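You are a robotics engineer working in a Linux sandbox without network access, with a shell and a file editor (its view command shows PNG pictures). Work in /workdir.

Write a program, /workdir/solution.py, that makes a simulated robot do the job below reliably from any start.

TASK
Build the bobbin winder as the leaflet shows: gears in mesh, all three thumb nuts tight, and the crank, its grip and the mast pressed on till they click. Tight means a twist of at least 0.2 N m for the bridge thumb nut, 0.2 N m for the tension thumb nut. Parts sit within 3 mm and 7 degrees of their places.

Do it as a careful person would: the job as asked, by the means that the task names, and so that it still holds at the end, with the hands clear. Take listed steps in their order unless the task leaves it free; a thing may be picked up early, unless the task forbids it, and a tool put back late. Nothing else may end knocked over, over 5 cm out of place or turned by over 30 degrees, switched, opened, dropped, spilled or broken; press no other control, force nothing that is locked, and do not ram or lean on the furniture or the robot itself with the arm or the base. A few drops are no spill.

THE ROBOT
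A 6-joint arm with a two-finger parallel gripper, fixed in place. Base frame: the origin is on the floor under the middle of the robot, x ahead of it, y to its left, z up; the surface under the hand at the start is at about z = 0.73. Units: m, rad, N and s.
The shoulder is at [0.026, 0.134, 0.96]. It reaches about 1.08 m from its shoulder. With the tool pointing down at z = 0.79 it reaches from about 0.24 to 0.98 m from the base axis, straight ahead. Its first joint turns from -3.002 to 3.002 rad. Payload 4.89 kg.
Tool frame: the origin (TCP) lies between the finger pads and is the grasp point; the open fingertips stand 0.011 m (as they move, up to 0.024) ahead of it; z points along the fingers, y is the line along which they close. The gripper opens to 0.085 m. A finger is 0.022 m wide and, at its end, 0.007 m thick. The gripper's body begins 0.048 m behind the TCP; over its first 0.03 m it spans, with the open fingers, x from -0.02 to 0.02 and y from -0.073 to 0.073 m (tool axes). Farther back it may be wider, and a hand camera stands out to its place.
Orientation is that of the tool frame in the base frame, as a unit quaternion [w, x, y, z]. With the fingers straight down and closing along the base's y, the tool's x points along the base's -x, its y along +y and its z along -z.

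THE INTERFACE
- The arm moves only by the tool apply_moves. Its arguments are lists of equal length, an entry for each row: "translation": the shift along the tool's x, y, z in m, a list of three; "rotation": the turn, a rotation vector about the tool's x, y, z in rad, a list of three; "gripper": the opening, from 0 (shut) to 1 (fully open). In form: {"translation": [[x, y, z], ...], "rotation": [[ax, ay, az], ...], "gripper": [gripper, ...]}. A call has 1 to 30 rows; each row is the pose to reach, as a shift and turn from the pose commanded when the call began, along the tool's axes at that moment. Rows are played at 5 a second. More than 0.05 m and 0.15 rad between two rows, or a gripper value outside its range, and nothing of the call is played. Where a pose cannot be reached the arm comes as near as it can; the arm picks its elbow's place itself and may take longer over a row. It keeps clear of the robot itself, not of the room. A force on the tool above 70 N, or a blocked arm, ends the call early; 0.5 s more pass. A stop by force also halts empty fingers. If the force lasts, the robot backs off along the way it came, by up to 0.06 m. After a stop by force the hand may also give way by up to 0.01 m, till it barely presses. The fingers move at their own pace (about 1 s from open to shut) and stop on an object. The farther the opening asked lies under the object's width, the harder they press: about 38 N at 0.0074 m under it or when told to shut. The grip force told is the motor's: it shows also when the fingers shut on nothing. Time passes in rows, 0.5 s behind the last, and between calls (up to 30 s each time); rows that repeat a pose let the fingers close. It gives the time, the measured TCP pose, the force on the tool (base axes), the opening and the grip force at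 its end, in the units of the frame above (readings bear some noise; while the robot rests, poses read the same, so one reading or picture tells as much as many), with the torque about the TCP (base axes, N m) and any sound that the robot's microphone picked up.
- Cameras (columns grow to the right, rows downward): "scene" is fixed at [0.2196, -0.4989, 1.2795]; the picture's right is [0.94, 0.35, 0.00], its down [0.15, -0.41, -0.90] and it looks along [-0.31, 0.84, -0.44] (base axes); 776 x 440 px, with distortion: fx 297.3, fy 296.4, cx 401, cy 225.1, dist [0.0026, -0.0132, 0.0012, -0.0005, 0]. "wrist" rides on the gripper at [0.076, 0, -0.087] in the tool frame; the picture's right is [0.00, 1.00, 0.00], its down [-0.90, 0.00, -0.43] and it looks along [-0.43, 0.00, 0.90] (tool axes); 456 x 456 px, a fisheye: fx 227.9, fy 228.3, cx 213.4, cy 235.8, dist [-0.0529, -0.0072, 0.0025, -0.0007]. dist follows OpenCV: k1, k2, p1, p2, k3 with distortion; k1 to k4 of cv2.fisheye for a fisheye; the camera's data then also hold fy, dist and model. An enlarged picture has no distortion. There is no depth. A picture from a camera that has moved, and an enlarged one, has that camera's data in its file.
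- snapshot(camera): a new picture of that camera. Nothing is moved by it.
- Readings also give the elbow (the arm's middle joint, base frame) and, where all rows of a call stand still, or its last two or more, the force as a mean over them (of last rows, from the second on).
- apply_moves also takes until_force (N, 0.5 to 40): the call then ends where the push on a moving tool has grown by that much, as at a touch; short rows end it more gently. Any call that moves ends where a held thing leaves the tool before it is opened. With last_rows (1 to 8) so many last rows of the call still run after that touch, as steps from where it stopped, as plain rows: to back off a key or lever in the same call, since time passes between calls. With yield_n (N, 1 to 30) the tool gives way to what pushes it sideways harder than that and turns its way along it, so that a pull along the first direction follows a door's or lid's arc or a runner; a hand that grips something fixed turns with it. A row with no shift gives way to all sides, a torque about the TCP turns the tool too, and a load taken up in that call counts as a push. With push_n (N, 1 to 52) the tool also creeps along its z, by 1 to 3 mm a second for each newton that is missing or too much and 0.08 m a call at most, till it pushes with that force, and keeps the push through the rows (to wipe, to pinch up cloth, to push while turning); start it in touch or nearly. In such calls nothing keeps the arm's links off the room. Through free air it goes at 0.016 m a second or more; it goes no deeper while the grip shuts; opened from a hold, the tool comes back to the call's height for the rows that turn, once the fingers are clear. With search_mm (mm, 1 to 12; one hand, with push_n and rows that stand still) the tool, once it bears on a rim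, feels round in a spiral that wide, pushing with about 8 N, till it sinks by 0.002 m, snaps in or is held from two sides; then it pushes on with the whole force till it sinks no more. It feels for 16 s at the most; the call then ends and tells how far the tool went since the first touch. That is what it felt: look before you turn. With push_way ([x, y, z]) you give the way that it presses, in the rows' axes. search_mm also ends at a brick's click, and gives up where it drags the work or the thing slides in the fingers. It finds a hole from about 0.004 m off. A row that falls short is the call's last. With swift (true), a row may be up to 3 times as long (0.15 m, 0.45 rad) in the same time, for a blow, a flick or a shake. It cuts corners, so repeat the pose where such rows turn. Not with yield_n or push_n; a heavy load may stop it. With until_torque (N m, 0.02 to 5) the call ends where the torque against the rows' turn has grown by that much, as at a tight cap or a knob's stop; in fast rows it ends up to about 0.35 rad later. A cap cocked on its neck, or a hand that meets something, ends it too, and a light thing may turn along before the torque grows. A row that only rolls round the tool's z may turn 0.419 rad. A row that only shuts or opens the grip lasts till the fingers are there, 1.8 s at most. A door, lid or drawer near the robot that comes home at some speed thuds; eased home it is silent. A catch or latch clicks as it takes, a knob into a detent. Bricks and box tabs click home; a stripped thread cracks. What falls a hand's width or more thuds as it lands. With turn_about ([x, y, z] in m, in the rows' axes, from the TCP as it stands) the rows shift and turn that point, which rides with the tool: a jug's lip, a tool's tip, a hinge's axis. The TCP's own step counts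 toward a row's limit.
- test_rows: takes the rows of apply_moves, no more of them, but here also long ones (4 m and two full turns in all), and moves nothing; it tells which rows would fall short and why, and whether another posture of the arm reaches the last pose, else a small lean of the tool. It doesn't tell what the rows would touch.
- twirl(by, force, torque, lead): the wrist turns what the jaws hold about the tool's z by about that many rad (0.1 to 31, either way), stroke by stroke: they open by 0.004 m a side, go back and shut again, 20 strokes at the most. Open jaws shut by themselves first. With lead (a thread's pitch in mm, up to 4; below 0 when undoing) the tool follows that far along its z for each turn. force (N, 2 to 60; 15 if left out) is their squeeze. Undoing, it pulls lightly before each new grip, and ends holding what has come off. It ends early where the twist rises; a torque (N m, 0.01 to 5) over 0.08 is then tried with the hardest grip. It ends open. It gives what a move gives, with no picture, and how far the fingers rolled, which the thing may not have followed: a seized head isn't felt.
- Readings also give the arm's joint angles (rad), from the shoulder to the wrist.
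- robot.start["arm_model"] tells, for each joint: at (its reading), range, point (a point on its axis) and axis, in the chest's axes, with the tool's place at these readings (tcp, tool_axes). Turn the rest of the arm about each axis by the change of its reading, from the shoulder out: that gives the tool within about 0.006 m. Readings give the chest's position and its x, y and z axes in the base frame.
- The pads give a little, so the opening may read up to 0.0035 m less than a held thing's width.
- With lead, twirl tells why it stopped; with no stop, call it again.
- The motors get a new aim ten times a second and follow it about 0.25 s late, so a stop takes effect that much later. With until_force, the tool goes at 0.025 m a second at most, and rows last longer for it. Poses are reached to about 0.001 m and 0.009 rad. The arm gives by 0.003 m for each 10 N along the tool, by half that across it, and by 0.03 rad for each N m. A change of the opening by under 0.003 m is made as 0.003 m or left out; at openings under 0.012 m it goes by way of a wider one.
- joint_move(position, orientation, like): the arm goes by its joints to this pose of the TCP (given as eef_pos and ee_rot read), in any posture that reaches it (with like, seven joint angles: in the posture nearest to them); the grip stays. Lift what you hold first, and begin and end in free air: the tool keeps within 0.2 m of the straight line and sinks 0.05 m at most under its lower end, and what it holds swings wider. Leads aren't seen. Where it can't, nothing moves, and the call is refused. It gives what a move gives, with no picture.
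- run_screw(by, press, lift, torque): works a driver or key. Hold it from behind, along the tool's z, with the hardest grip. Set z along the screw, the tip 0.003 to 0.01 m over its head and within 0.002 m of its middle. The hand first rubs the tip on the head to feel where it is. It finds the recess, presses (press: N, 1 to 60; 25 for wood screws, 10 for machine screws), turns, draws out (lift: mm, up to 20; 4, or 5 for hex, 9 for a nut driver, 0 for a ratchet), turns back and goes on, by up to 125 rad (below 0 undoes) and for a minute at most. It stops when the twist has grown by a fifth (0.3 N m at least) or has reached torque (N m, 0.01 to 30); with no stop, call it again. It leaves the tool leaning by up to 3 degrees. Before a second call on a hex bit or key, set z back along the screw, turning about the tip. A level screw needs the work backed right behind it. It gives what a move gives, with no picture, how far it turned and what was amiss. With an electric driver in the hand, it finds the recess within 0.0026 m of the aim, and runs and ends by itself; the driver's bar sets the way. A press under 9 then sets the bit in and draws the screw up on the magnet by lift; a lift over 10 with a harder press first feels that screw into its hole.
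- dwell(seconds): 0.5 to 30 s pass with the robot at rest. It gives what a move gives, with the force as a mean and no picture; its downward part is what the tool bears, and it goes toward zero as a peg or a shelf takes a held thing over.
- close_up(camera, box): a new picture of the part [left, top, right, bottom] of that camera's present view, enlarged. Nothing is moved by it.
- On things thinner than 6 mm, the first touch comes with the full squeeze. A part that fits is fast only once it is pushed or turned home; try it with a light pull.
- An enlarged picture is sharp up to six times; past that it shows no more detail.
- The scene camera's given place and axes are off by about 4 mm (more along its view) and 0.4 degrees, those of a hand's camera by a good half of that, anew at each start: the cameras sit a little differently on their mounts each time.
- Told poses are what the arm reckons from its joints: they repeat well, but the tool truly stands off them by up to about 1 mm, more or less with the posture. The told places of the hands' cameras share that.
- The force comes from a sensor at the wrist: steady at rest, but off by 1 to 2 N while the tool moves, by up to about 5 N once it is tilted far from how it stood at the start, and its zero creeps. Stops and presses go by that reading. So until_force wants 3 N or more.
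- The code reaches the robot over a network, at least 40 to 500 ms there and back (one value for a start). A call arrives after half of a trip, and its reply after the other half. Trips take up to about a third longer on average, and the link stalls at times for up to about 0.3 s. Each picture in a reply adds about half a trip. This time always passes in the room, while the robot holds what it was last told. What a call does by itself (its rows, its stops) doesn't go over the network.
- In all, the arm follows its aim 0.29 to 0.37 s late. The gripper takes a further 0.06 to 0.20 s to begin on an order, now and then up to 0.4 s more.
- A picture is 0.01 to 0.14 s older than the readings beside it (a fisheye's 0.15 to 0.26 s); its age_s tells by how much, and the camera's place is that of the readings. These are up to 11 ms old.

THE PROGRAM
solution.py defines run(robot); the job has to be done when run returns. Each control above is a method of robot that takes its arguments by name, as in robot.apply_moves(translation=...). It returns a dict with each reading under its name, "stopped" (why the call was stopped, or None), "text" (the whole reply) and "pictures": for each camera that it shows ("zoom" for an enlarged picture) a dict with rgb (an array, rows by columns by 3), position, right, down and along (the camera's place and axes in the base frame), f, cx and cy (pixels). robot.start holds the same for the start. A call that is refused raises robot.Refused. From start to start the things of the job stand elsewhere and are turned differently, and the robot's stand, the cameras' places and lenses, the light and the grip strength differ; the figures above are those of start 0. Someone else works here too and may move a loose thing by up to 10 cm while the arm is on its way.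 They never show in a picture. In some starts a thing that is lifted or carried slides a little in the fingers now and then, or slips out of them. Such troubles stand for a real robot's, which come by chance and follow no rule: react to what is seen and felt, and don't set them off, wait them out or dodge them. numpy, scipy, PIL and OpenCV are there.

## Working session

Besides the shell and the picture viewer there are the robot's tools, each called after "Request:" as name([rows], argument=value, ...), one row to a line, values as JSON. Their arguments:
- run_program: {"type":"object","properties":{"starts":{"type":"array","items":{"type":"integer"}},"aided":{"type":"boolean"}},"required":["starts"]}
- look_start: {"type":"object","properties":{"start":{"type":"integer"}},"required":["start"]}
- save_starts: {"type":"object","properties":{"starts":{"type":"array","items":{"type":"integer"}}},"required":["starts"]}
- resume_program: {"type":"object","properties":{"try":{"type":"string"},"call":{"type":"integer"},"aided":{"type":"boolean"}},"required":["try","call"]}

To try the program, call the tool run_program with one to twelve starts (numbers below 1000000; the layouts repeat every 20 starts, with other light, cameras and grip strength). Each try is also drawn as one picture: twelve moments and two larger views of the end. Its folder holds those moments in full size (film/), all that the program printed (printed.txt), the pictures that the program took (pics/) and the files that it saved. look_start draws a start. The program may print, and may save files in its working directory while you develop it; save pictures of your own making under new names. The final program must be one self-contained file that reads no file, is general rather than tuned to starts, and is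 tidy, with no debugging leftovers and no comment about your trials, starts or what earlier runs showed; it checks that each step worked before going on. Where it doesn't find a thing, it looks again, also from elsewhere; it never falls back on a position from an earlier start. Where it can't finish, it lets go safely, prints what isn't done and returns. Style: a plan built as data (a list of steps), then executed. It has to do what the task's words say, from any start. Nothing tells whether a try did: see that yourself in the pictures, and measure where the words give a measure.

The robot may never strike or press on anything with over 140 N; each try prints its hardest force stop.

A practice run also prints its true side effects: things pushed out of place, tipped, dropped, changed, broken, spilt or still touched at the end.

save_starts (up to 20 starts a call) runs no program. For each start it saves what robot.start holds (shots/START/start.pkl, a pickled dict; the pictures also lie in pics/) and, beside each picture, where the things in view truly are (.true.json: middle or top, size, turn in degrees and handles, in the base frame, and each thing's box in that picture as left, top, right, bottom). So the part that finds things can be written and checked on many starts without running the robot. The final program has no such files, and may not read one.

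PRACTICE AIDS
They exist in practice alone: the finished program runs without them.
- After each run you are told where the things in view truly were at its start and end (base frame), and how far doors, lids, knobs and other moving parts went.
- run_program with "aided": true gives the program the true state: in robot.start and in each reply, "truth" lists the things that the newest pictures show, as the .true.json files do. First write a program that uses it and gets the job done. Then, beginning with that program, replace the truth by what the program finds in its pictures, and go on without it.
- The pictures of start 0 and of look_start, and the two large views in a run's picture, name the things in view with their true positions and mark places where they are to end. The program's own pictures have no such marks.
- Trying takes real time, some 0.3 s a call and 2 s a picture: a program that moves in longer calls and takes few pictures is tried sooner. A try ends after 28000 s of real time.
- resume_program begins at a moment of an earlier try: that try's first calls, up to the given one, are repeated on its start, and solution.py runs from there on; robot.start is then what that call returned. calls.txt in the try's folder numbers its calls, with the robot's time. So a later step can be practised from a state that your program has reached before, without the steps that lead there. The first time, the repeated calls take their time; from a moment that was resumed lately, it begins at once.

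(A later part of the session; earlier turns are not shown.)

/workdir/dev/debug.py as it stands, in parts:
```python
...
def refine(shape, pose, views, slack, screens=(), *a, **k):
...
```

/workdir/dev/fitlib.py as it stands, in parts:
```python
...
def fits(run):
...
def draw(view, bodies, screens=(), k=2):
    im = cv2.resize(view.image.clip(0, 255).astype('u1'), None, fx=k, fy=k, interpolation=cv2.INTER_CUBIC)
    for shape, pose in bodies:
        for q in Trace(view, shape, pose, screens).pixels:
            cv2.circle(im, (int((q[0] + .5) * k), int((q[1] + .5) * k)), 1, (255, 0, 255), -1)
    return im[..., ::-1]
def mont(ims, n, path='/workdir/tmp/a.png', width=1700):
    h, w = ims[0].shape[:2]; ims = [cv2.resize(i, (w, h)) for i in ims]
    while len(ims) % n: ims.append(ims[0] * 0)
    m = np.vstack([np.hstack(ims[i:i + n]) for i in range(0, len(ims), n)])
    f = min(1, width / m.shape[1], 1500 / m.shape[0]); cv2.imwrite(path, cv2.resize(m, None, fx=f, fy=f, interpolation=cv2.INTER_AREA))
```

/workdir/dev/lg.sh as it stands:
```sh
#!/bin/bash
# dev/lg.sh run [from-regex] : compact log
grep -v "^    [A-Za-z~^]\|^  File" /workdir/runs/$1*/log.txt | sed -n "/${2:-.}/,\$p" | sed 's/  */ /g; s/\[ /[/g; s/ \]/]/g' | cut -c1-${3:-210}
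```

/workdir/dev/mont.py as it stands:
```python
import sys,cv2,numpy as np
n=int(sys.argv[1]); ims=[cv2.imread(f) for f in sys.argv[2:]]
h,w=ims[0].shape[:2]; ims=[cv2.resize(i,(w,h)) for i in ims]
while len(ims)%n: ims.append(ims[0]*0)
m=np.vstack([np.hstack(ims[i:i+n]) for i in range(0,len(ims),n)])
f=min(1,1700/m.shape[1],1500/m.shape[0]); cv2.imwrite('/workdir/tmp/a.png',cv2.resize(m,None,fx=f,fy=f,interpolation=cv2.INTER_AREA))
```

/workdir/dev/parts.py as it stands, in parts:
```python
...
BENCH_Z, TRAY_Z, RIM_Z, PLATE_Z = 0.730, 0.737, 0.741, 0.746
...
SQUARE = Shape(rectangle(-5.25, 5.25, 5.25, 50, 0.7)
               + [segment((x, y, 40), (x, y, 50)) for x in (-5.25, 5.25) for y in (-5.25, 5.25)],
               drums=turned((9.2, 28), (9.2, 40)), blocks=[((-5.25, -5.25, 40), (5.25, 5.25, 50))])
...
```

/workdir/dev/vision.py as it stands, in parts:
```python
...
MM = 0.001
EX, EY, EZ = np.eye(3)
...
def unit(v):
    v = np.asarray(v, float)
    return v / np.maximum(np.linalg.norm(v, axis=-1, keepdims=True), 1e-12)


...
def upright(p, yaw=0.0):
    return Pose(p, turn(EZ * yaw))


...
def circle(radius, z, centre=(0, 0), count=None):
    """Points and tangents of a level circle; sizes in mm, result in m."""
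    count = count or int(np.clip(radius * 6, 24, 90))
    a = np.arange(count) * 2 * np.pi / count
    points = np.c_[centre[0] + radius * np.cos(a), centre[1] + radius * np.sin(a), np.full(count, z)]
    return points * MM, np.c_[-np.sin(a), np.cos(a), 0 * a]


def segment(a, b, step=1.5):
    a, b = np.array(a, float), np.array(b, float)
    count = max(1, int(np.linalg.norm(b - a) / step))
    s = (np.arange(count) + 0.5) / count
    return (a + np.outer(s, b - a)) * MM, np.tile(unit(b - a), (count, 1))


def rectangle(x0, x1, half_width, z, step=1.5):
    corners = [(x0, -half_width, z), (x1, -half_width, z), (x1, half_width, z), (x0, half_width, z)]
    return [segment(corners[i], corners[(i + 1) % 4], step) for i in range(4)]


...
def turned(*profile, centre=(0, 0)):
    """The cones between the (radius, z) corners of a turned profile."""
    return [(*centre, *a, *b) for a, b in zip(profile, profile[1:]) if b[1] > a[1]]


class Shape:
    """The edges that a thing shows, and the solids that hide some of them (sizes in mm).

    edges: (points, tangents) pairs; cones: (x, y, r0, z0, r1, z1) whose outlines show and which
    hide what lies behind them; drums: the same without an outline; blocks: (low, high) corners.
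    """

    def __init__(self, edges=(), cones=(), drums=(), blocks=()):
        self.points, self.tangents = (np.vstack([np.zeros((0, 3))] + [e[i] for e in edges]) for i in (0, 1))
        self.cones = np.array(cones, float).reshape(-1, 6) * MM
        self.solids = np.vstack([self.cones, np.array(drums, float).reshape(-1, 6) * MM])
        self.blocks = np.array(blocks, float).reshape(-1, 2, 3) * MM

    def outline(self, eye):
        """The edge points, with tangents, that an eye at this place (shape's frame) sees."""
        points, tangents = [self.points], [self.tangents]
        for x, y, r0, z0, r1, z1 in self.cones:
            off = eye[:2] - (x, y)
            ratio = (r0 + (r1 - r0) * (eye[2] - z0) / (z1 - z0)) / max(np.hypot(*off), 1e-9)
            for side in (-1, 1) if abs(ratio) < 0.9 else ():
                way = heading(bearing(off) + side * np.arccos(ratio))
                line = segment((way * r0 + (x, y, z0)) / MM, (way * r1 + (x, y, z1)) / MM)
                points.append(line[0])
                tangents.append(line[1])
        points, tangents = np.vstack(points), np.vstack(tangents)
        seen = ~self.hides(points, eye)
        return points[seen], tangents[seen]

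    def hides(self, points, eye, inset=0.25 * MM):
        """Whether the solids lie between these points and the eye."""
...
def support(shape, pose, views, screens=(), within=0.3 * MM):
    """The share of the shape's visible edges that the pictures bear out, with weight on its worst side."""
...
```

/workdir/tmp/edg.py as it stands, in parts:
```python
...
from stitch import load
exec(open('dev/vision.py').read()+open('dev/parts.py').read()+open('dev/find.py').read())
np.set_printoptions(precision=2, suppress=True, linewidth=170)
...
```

View /workdir/runs/017_start3/film.png

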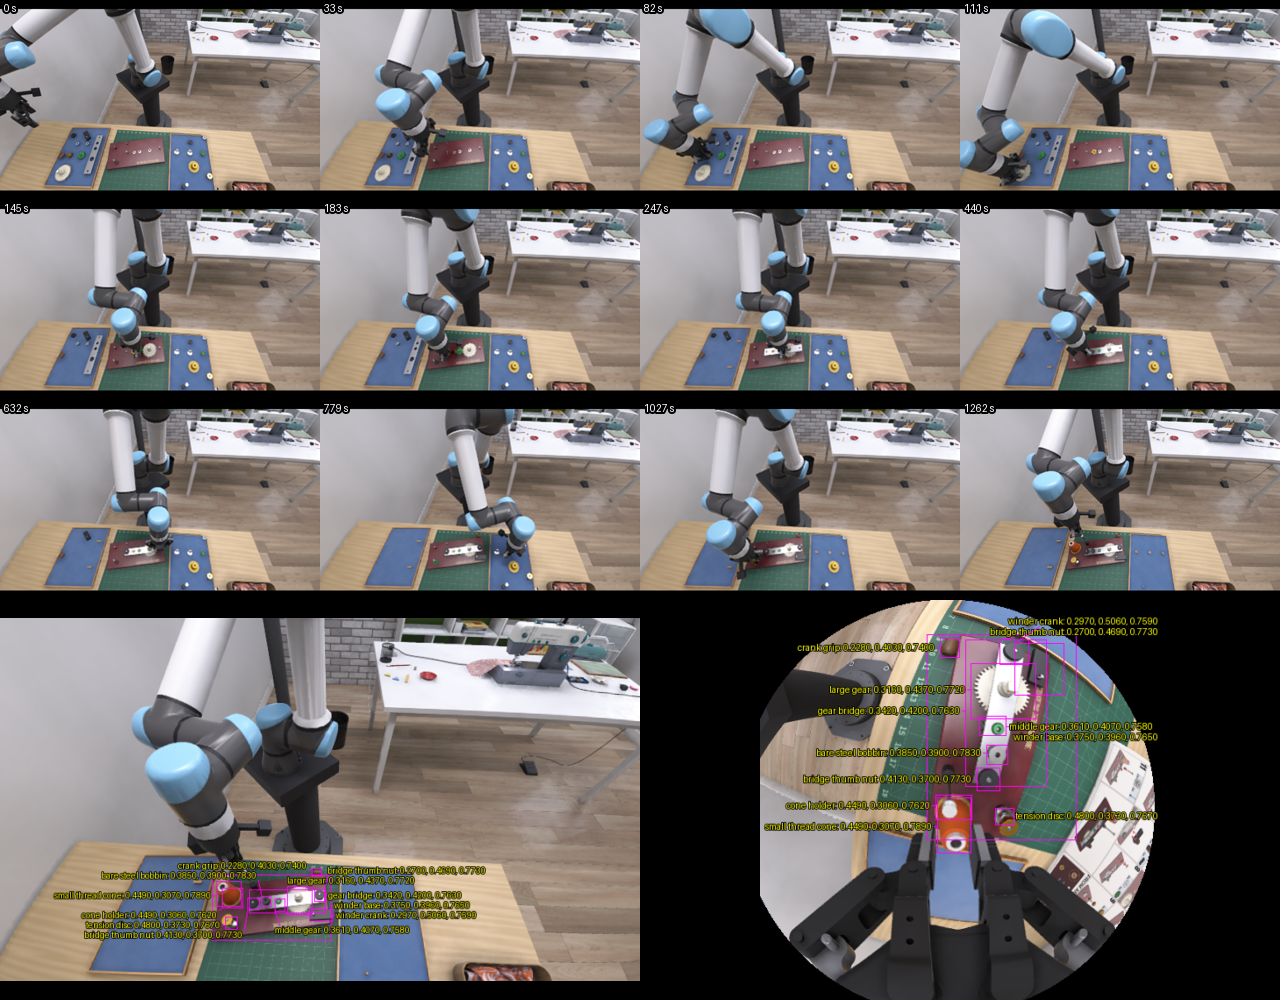

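```bash
cd /workdir; dev/lg.sh 017_start2 "== right spacer" 200 | grep -v "inspect\|sight_base\|twirl" | sed -n '1,60p'; R=runs/017_start3; python3 dev/mont.py 4 $R/o059* $R/o06[0-6]* $R/o139* $R/o145* $R/o146* $R/o153*
```

```text
== right spacer #104 t=232.2 real 192
 grasp [525.85 109.94 739.55] yaw -8.6 tilt 24.5 sc 0.42 cost 2.05 gap 26 pitch 0 roll 0.34 [-5. -0. 27.92]
 grasp [530.31 112.69 737.] yaw -3.8 tilt 0.0 sc 0.42 cost 1.53 gap 26 pitch 0 roll 0.31 [0. 0. 27.92]
 #110 t 249.8 z 764.9 gap 14.8 gf 25.2 F [-0.5 0.3 -1.8] Tz 0.01 
 fit_held o034 d [0.07 0.19 -0.] rot [0. 0. -0.01] sup [0.92] z 737.0
 fit_held o036 d [-0.1 -0.1 -0.] rot [0. -0. 0.] sup [0.86] z 793.7
 #116 until_force=8 yield_n=2 t 265.9 z 777.8 gap 14.8 gf 25.2 F [-0.9 -0.3 -1.7] Tz 0.02 
 #117 until_force=8 yield_n=2 t 268.4 z 773.8 gap 14.8 gf 25.3 F [0.4 -1.3 -0.2] Tz 0.02 STOP: stopped in row 5: touch 
 left -0.10 side [0.2 0.23]
 #118 t 270.3 z 773.8 gap 26.0 gf 0.0 F [-0.2 -1.2 -1.3] Tz 0.03 
 sight_mounted o037 d [0. -0. -0.93] rot [0.02 -0.01 0.] sup [0.35] z 745.1
== bridge #120 t=272.2 real 224
 grasp [604.68 215.05 744.99] yaw 47.0 tilt 0.3 sc 0.80 cost 1.12 gap 44 pitch 0 roll 0.67 [0. 0. 21.81]
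 grasp [604.59 215.09 744.98] yaw 46.9 tilt 0.4 sc 0.80 cost 1.12 gap 44 pitch 0 roll 0.67 [0. 0. 21.81]
 #126 t 287.6 z 766.5 gap 33.9 gf 34.7 F [-0.5 0.2 -1.4] Tz 0.03 
 fit_held o041 d [-0.16 -0.46 0.04] rot [-0.01 -0.18 0.09] sup [0.73] z 744.6
 #129 t 291.1 z 794.5 gap 25.5 gf 0.1 F [0.3 -0.4 -1.6] Tz -0.01 STOP: stopped in row 1: the held thing left the tool 
TROUBLE the arm was stopped on its way: stopped in row 1: the held thing left the tool; the commanded pose is now the measured one
== bridge #130 t=293.2 real 238
stock cone holder 0.89; thread mast 0.64; tension disc 0.86; tension disc 0.84; crank 0.63; spring 0.77; bobbin 0.72; felt 0.58; black thumb nut 0.56; brass thumb nut 0.54; thread cone 0.38; black thu
 grasp [609.55 210.32 744.98] yaw 45.7 tilt 0.2 sc 0.84 cost 0.98 gap 44 pitch 0 roll 0.66 [0. 0. 21.81]
 grasp [609.67 210.44 744.98] yaw 45.7 tilt 0.2 sc 0.84 cost 0.98 gap 44 pitch 0 roll 0.66 [0. 0. 21.81]
 #146 t 318.5 z 766.8 gap 33.9 gf 35.0 F [-0.7 0.1 -1.6] Tz 0.01 
 fit_held o046 d [-0.09 -0.4 0.06] rot [0. 0.01 0.14] sup [0.69] z 744.7
 fit_held o048 d [-0.43 -0.25 0.03] rot [-0.03 0.32 0.03] sup [0.72] z 807.3
 #152 until_force=8 yield_n=2 t 333.7 z 786.4 gap 33.9 gf 34.5 F [-0.5 -0.2 -1.9] Tz 0.01 
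 #153 until_force=8 yield_n=2 t 335.9 z 781.8 gap 33.9 gf 34.2 F [-1.1 -0.5 4.] Tz 0.0 
 left -0.01 side [0.47 -0.51]
 #154 t 338.3 z 781.8 gap 44.0 gf 0.1 F [-0.3 -0.4 -1.4] Tz 0.01 
 sight_mounted o049 d [0.18 -0.2 -0.54] rot [0.17 -0.06 -0.06] sup [0.78] z 759.5
== left thumb nut #156 t=340.3 real 276
 grasp [814.03 181.12 737.] yaw -16.0 tilt 0.1 sc 0.56 cost 0.60 gap 36 pitch 0 roll -0.85 [0. 0. 29.47]
 grasp [813.7 181.53 737.] yaw -11.4 tilt 0.1 sc 0.56 cost 0.48 gap 36 pitch 0 roll -0.85 [0. 0. 29.47]
 #162 t 357.2 z 766.0 gap 25.2 gf 26.7 F [-0.3 -0.9 -1.] Tz 0.01 
 fit_held o053 d [0.16 0.25 0.] rot [-0.01 0.02 3.55] sup [0.56] z 737.0
 fit_held o055 d [-0.07 -0.1 0.] rot [-0. 0.02 3.36] sup [0.59] z 794.2
 #168 until_force=8 yield_n=2 t 370.4 z 801.3 gap 25.2 gf 26.6 F [-0.8 -0.3 0.2] Tz 0.02 STOP: stopped in row 17: touch 
 left 6.38 side [0.6 0.05]
 left 4.08 side [0.1 0.55]
 left 2.38 side [0.9 0.05]
 left 2.18 side [0.8 0.05]
 #172 t 543.0 z 797.0 gap 35.3 gf 0.1 F [-0.4 -0.1 -1.4] Tz -0.01 
 sight_mounted o056 d [0.02 -0.01 -0.2] rot [0.11 0.11 -0.01] sup [0.45] z 765.8
== right thumb nut #174 t=545.0 real 528
 grasp [190.99 715.92 733.59] yaw 8.3 tilt 32.2 sc 0.47 cost 2.68 gap 36 pitch 36 roll -2.06 [-10.88 0. 27.56]
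 grasp [190.6 716.62 734.61] yaw 8.2 tilt 31.2 sc 0.47 cost 2.37 gap 36 pitch 36 roll -2.01 [-10.88 0. 27.56]
 #180 t 564.9 z 762.4 gap 25.5 gf 34.9 F [-0.8 -0.2 -0.9] Tz 0.01 
 fit_held o060 d [-0.09 0.22 0.] rot [0. -0. 0.3] sup [0.62] z 733.9
 set down
 #184 until_force=4 t 575.0 z 758.8 gap 25.5 gf 35.2 F [-0.7 -0.5 -0.4] Tz -0.07 STOP: stopped in row 18: touch 
 #185 t 576.9 z 758.8 gap 36.7 gf 0.0 F [-0.7 -0.5 -0.8] Tz -0.05 
 grasp [135.54 715.6 730.] yaw 0.0 tilt 0.0 sc 0.45 cost 0.35 gap 36 pitch 0 roll -2.33 [0. 0. 29.47]
 grasp [134.69 715.69 730.] yaw 0.0 tilt 0.0 sc 0.45 cost 0.35 gap 36 pitch 0 roll -2.33 [0. 0. 29.47]
 #192 t 592.0 z 759.6 gap 25.5 gf 30.6 F [0.3 0. -1.6] Tz 0.02 
 fit_held o064 d [0.24 0.18 0.] rot [-0. 0.02 -0.12] sup [0.51] z 730.0
 fit_held o066 d [-0.13 -0.08 0.] rot [-0. 0.01 -0.24] sup [0.56] z 791.8
 #198 until_force=8 yield_n=2 t 606.0 z 801.1 gap 25.2 gf 26.6 F [-0.6 0. -1.3] Tz 0.03 STOP: stopped in row 17: touch 
 left 5.68 side [0.24 0.35]
 left 5.38 side [0.34 -0.35]
 left 3.88 side [-0.06 0.35]
```

View /workdir/tmp/a.png

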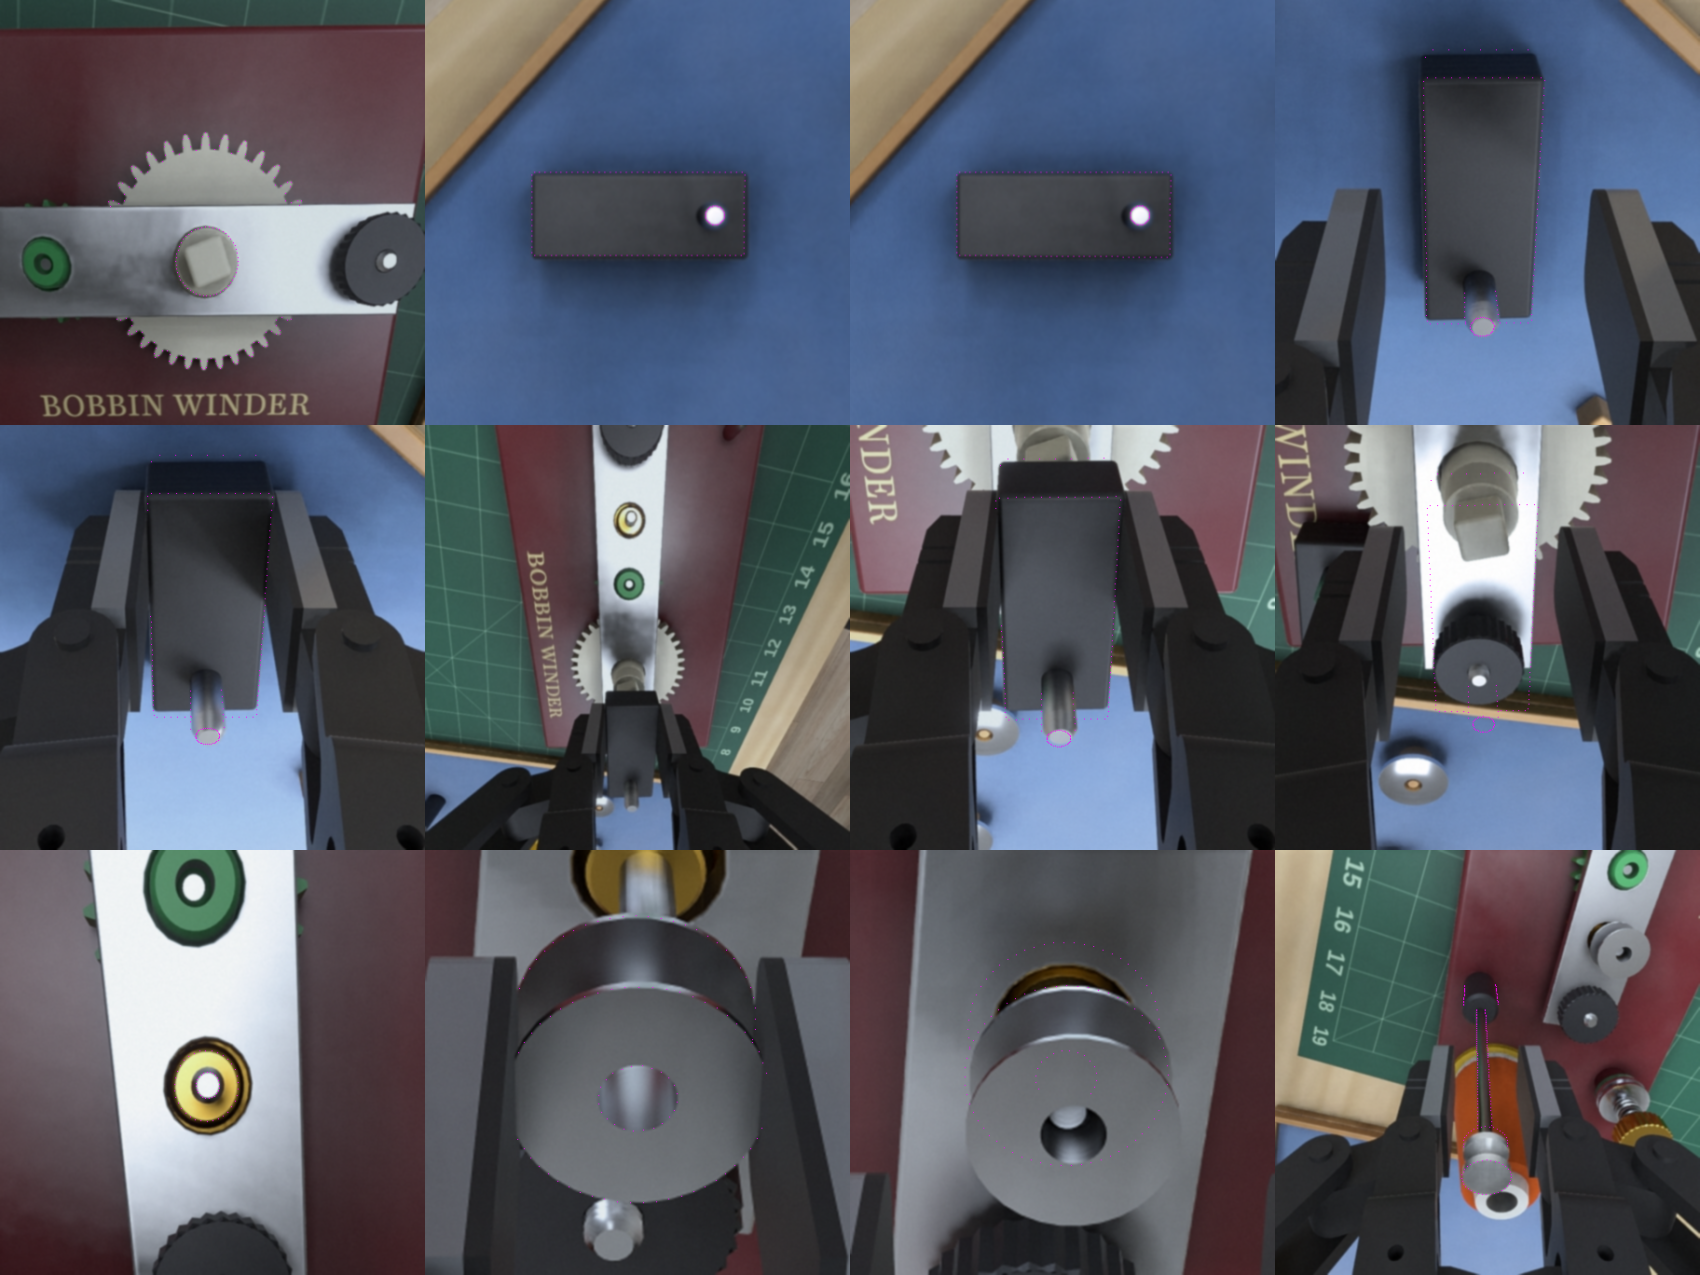

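```bash
cd /workdir; dev/lg.sh 017_start2 "== crank #" 200 | grep -v "sight_base\|twirl" | sed -n '1,22p'
```

```text
== crank #204 t=779.4 real 814
 sight_mounted o068 d [-0.31 0.1 -0.] rot [-0.07 0. 0.08] sup [0.85] z 747.3
 grasp [567.9 96.89 736.98] yaw -42.0 tilt 3.7 sc 0.63 cost 0.90 gap 33 pitch 0 roll -0.67 [4. 0. 27.65]
 inspect o069 d [-0.49 0.45 0.69] rot [0.56 1.32 -0.49] sup [0.54] z 737.7
 grasp [592.75 72.32 737.57] yaw 137.4 tilt 4.6 sc 0.63 cost 0.93 gap 33 pitch 0 roll -0.66 [-4. 0. 27.65]
 inspect o070 d [0.36 0.56 -1.03] rot [1.99 0.12 0.12] sup [0.42, 0.33] z 738.0
 #212 t 798.4 z 765.4 gap 24.1 gf 37.2 F [0.3 -0.5 -1.3] Tz -0.01 
 fit_held o072 d [-0.13 0.17 -0.] rot [-0. 0.01 -0.47] sup [0.34] z 738.0
 fit_held o074 d [-0.03 -0.26 -0.] rot [0. 0.06 0.79] sup [0.3] z 807.3
 #218 until_force=8 yield_n=2 t 810.3 z 826.0 gap 24.1 gf 36.7 F [-0.4 -0.5 0.] Tz -0.02 STOP: stopped in row 12: touch 
 left 11.07 side [0.33 0.12]
 #219 push_n=48 t 814.4 z 807.9 gap 23.5 gf 35.5 F [-4.4 0.4 36.7] Tz -0.02 
 left -7.03 side [1.53 1.62]
 #220 t 817.2 z 807.6 gap 33.6 gf 0.0 F [-0.6 -0.6 -1.5] Tz -0.02 
 sight_mounted o075 d [-0.05 0.02 2.05] rot [-0.04 -0.08 0.65] sup [0.19] z 789.3
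== crank grip #222 t=819.4 real 854
 sight_mounted o076 d [0.82 1.73 0.] rot [-0. 0. 0.52] sup [0.36] z 789.3
TROUBLE the fingers cannot get at the crank grip
== crank grip #225 t=835.0 real 871
 sight_mounted o077 d [-0.02 0.01 0.] rot [-0. 0. -0.04] sup [0.37] z 789.3
TROUBLE the fingers cannot get at the crank grip
== crank grip #228 t=849.1 real 886
```

```bash
cd /workdir; cat >> dev/fitlib.py <<'E'
def tune(make, params, cases, slack=(2,2,0.01,0.01,0.01,50), span=1.2, rounds=2, only=None):
    """cases: [pose, views, screens]; coordinate search on sharp support"""
    slack = np.array(slack) * MM
    def score(params, keep=False):
        shape = make(**params); tot = []
        for c in cases:
            p = refine(shape, c[0], c[1], slack, c[2], reaches=(1.0, 0.5) if keep else (0.5,))
            if keep: c[0] = p
            tot.append(support(shape, p, c[1], c[2], within=0.15 * MM))
        return tot
    print('start', np.array(score(params, True)))
    for r in range(rounds):
        for k in only or params:
            ds = np.linspace(-span, span, 7) / (1 + 2 * r)
            ss = [np.mean(score({**params, k: params[k] + d})) for d in ds]
            params[k] = round(params[k] + ds[int(np.argmax(ss))], 2)
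        print(params, np.array(score(params, True)))
    return params
E
cat > tmp/cr.py <<'E'
exec(open('/workdir/dev/fitlib.py').read())
cases=[]
for run in ('017_start2','017_start3'):
    F = fits(run)
    for d in F:
        if d['name']=='LARGE_GEAR' and (len(d['views'])==2 or d['who']=='sight_mounted'):
            ss=[support(SQUARE, d['out']@upright((0,0,0),np.radians(a)), d['views'], d['screens']) for a in np.arange(0,90,5)]
            print(run, d['fn'], round(np.degrees(d['out'].yaw),1), np.array(ss))
    c=[d for d in F if d['name']=='CRANK' and d['tag']=='crank']
    ins=[d for d in c if len(d['views'])==2][0]; held=[d for d in c if d['who']=='fit_held'][0]
    p=ins['out']; cases.append([upright((*p.p[:2],TRAY_Z),p.yaw), ins['views']+held['views'], held['screens']])
def make(x0,x1,w,h,px,ph,pr,tr,b):
    return Shape(rectangle(x0, x1, w, h) + rectangle(x0-b, x1+b, w+b, 0.3, 3) + [circle(tr, ph, (px, 0), 40)],
          turned((pr, h), (pr, ph-1), centre=(px, 0)), blocks=[((x0, -w, 0), (x1, w, h))])
P=tune(make, dict(x0=-11.5,x1=46.5,w=11.5,h=14,px=38,ph=26,pr=3.4,tr=2.4,b=0), cases, rounds=3, only='h x1 w px ph pr tr b'.split())
mont([draw(v,[(make(**P),c[0])],c[2]) for c in cases for v in c[1]],3)
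E
time python3 tmp/cr.py
```

```text
017_start2 o011 7.3 [0.05 0.06 0.06 0.1  0.12 0.18 0.28 0.44 0.48 0.4  0.27 0.19 0.13 0.1  0.08 0.07 0.05 0.05]
017_start2 o016 74.3 [0.05 0.07 0.07 0.09 0.13 0.17 0.21 0.21 0.25 0.28 0.18 0.17 0.14 0.1  0.07 0.07 0.05 0.05]
017_start2 o068 74.4 [0.06 0.06 0.09 0.11 0.15 0.17 0.27 0.49 0.65 0.49 0.31 0.19 0.11 0.07 0.06 0.06 0.07 0.06]
017_start3 o011 7.2 [0.14 0.17 0.25 0.38 0.43 0.39 0.27 0.17 0.11 0.08 0.06 0.05 0.04 0.05 0.06 0.06 0.07 0.09]
017_start3 o016 55.0 [0.15 0.21 0.27 0.34 0.33 0.39 0.3  0.19 0.12 0.07 0.06 0.04 0.05 0.05 0.05 0.05 0.08 0.11]
017_start3 o059 55.0 [0.12 0.17 0.31 0.56 0.72 0.52 0.26 0.16 0.12 0.08 0.05 0.05 0.04 0.04 0.04 0.04 0.06 0.1 ]
start [0.25 0.36]
{'x0': -11.5, 'x1': np.float64(46.5), 'w': np.float64(11.5), 'h': np.float64(14.0), 'px': np.float64(37.2), 'ph': np.float64(27.2), 'pr': np.float64(3.4), 'tr': np.float64(2.4), 'b': np.float64(-1.2)} [0.25 0.46]
{'x0': -11.5, 'x1': np.float64(46.77), 'w': np.float64(11.37), 'h': np.float64(14.27), 'px': np.float64(37.2), 'ph': np.float64(27.2), 'pr': np.float64(3.4), 'tr': np.float64(2.27), 'b': np.float64(-1.6)} [0.29 0.47]
{'x0': -11.5, 'x1': np.float64(46.77), 'w': np.float64(11.29), 'h': np.float64(14.03), 'px': np.float64(37.04), 'ph': np.float64(27.28), 'pr': np.float64(3.32), 'tr': np.float64(2.27), 'b': np.float64(-1.84)} [0.28 0.49]
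real	0m4.261s
user	0m3.805s
sys	0m0.600s
```

View /workdir/tmp/a.png

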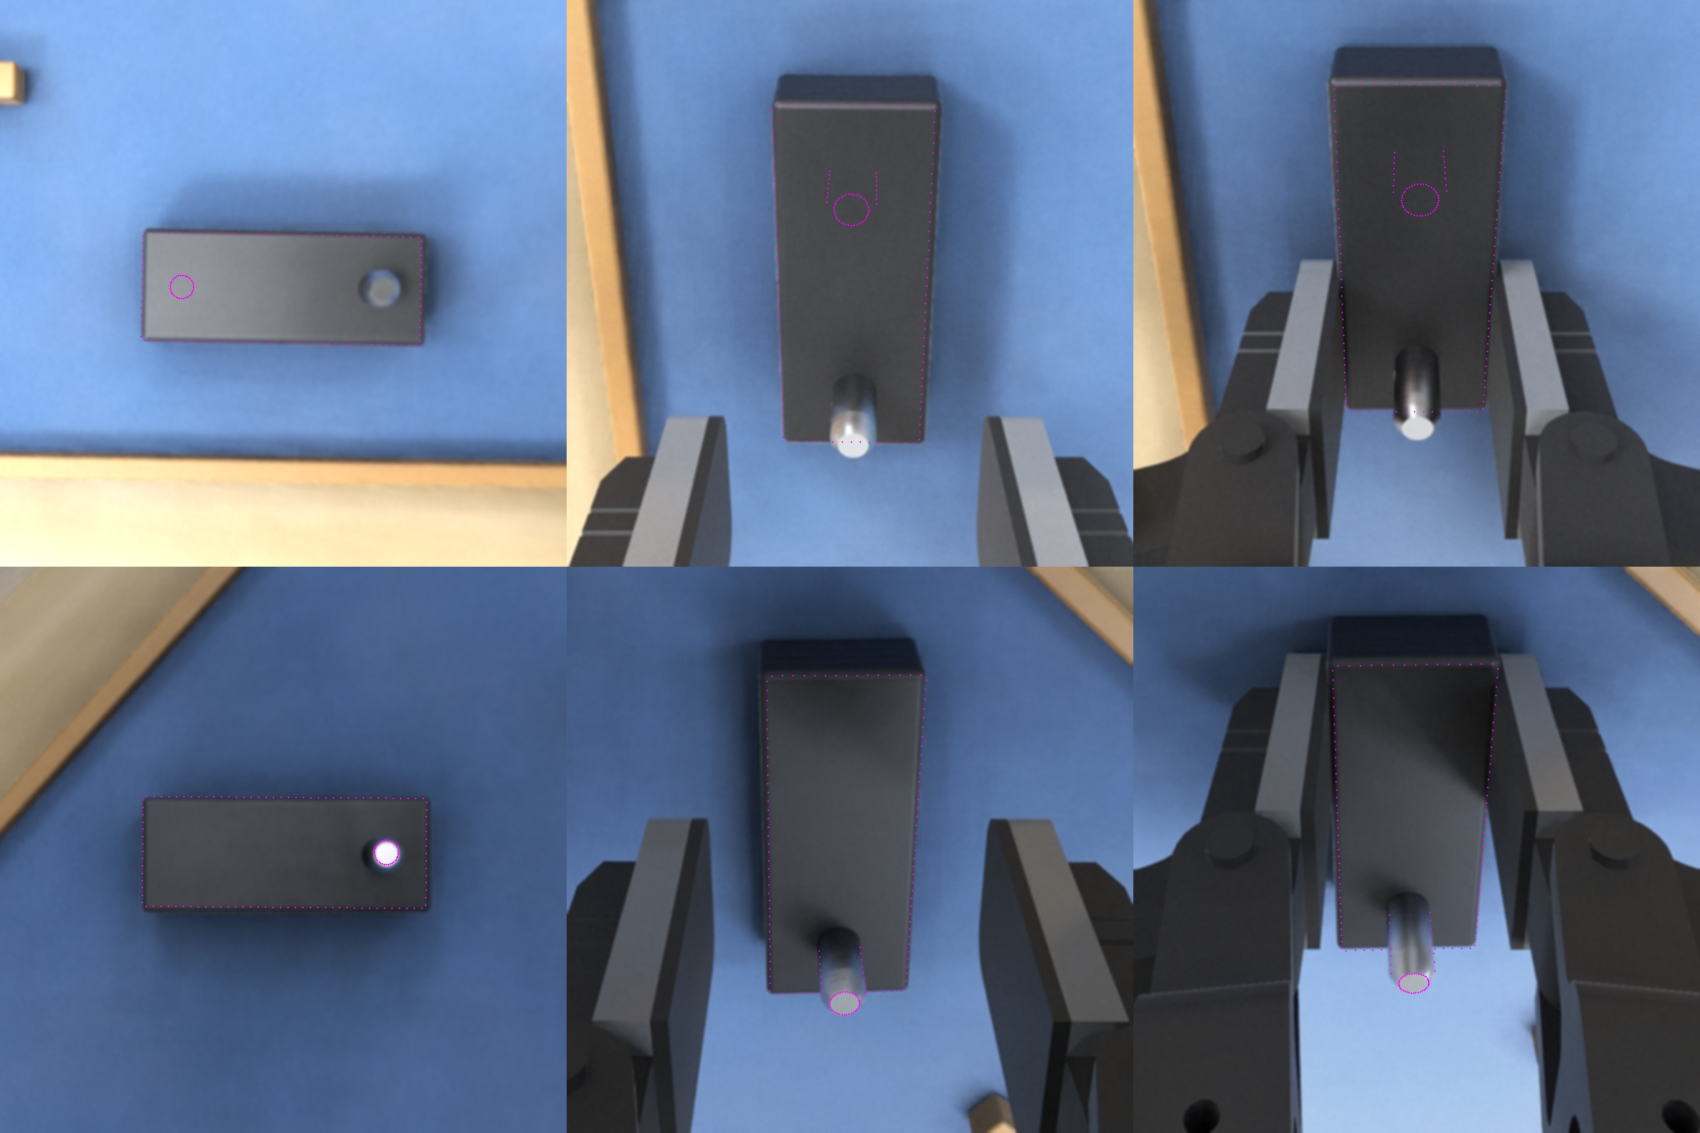

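```bash
cd /workdir; python3 - <<'E'
s = open('dev/vision.py').read()
s = s.replace('''    hide what lies behind them; drums: the same without an outline; blocks: (low, high) corners.
    """

    def __init__(self, edges=(), cones=(), drums=(), blocks=()):
''', '''    hide what lies behind them; drums: the same without an outline; blocks: (low, high) corners,
    whose outlines show if a rounding of their edges is given.
    """

    def __init__(self, edges=(), cones=(), drums=(), blocks=(), rounding=0.0):
        self.rounding = rounding * MM
''')
s = s.replace('''        points, tangents = [self.points], [self.tangents]
        for x, y, r0''', '''        lines = [(self.points, self.tangents)]
        for x, y, r0''')
s = s.replace('''                line = segment((way * r0 + (x, y, z0)) / MM, (way * r1 + (x, y, z1)) / MM)
                points.append(line[0])
                tangents.append(line[1])
        points, tangents = np.vstack(points), np.vstack(tangents)
        seen = ~self.hides(points, eye)
        return points[seen], tangents[seen]
''', '''                lines.append(segment((way * r0 + (x, y, z0)) / MM, (way * r1 + (x, y, z1)) / MM))
        for low, high in self.blocks if self.rounding else ():
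            half = (high - low) / 2 - self.rounding
            for along, u, v in ((EX, EY, EZ), (EY, EZ, EX), (EZ, EX, EY)):
                for a, b in ((u, v), (v, -u), (-u, -v), (-v, u)):
                    middle = (low + high) / 2 + half * (a + b)
                    ray = eye - middle
                    if (ray @ a) * (ray @ b) < 0:
                        middle = middle + self.rounding * unit(abs(ray @ b) * a + abs(ray @ a) * b)
                        lines.append(segment((middle - half * along) / MM, (middle + half * along) / MM))
        points, tangents = (np.vstack([line[i] for line in lines]) for i in (0, 1))
        seen = ~self.hides(points, eye, 0.25 * MM + 0.3 * self.rounding)
        return points[seen], tangents[seen]
''')
open('dev/vision.py','w').write(s)
E
cat > tmp/cr.py <<'E'
exec(open('/workdir/dev/fitlib.py').read())
cases=[]; sq=[]
for run,flip,a in (('017_start2',1,40),('017_start3',0,20)):
    F = fits(run)
    for d in F:
        if d['name']=='LARGE_GEAR' and (len(d['views'])==2 or d['who']=='sight_mounted'):
            sq.append([d['out']@upright((0,0,0),np.radians(a)), d['views'], d['screens']])
    c=[d for d in F if d['name']=='CRANK' and d['tag']=='crank']
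    ins=[d for d in c if len(d['views'])==2][0]; held=[d for d in c if d['who']=='fit_held'][0]
    p=ins['out']; p=upright((*p.p[:2],TRAY_Z),p.yaw)
    if flip: p=p@upright((.0355,0,0),np.pi)
    cases.append([p, ins['views']+held['views'], held['screens']])
def make(x0,x1,w,h,px,ph,pr,tr,r):
    return Shape([circle(tr, ph, (px, 0), 40)], turned((pr, h), (pr, ph-1), centre=(px, 0)), blocks=[((x0, -w, 0), (x1, w, h))], rounding=max(r,.01))
P=tune(make, dict(x0=-12,x1=47,w=12,h=14.5,px=37.5,ph=27,pr=3.4,tr=2.3,r=1), cases, rounds=3, only='h x1 w px ph pr tr r'.split())
ims=[draw(v,[(make(**P),c[0])],c[2]) for c in cases for v in c[1][1:]]
def mk(a,t,h,r): return Shape(rectangle(-t,t,t,h,.7), blocks=[((-a,-a,38),(a,a,h))], drums=turned((9.2,28),(9.2,40)), rounding=max(r,.01))
Q=tune(mk, dict(a=5.5,t=5.25,h=50,r=.8), sq, slack=(.05,.05,.01,.01,.01,10), rounds=3, span=.9)
ims+=[draw(c[1][-1],[(mk(**Q),c[0])],c[2],4)[400:1400,400:1400] for c in sq[:4]]
mont(ims,4)
E
time python3 tmp/cr.py | sed 's/np.float64//g'
```

```text
start [0.31 0.25]
{'x0': -12, 'x1': (47.0), 'w': (12.0), 'h': (13.7), 'px': (36.7), 'ph': (27.4), 'pr': (3.4), 'tr': (2.3), 'r': (1.4)} [0.47 0.56]
{'x0': -12, 'x1': (47.0), 'w': (11.87), 'h': (13.97), 'px': (36.83), 'ph': (27.27), 'pr': (3.53), 'tr': (2.3), 'r': (1.27)} [0.53 0.57]
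{'x0': -12, 'x1': (46.92), 'w': (11.87), 'h': (13.97), 'px': (36.83), 'ph': (27.19), 'pr': (3.45), 'tr': (2.3), 'r': (1.27)} [0.53 0.58]
start [0.42 0.22 0.54 0.37 0.2  0.62]
{'a': (5.2), 't': (5.25), 'h': (49.1), 'r': (0.2)} [0.57 0.27 0.61 0.49 0.61 0.7 ]
{'a': (5.2), 't': (5.25), 'h': (49.1), 'r': (0.3)} [0.59 0.3  0.62 0.51 0.63 0.71]
{'a': (5.26), 't': (5.25), 'h': (49.04), 'r': (0.42)} [0.6  0.32 0.64 0.52 0.65 0.73]
real	0m10.741s
user	0m10.579s
sys	0m0.384s
```

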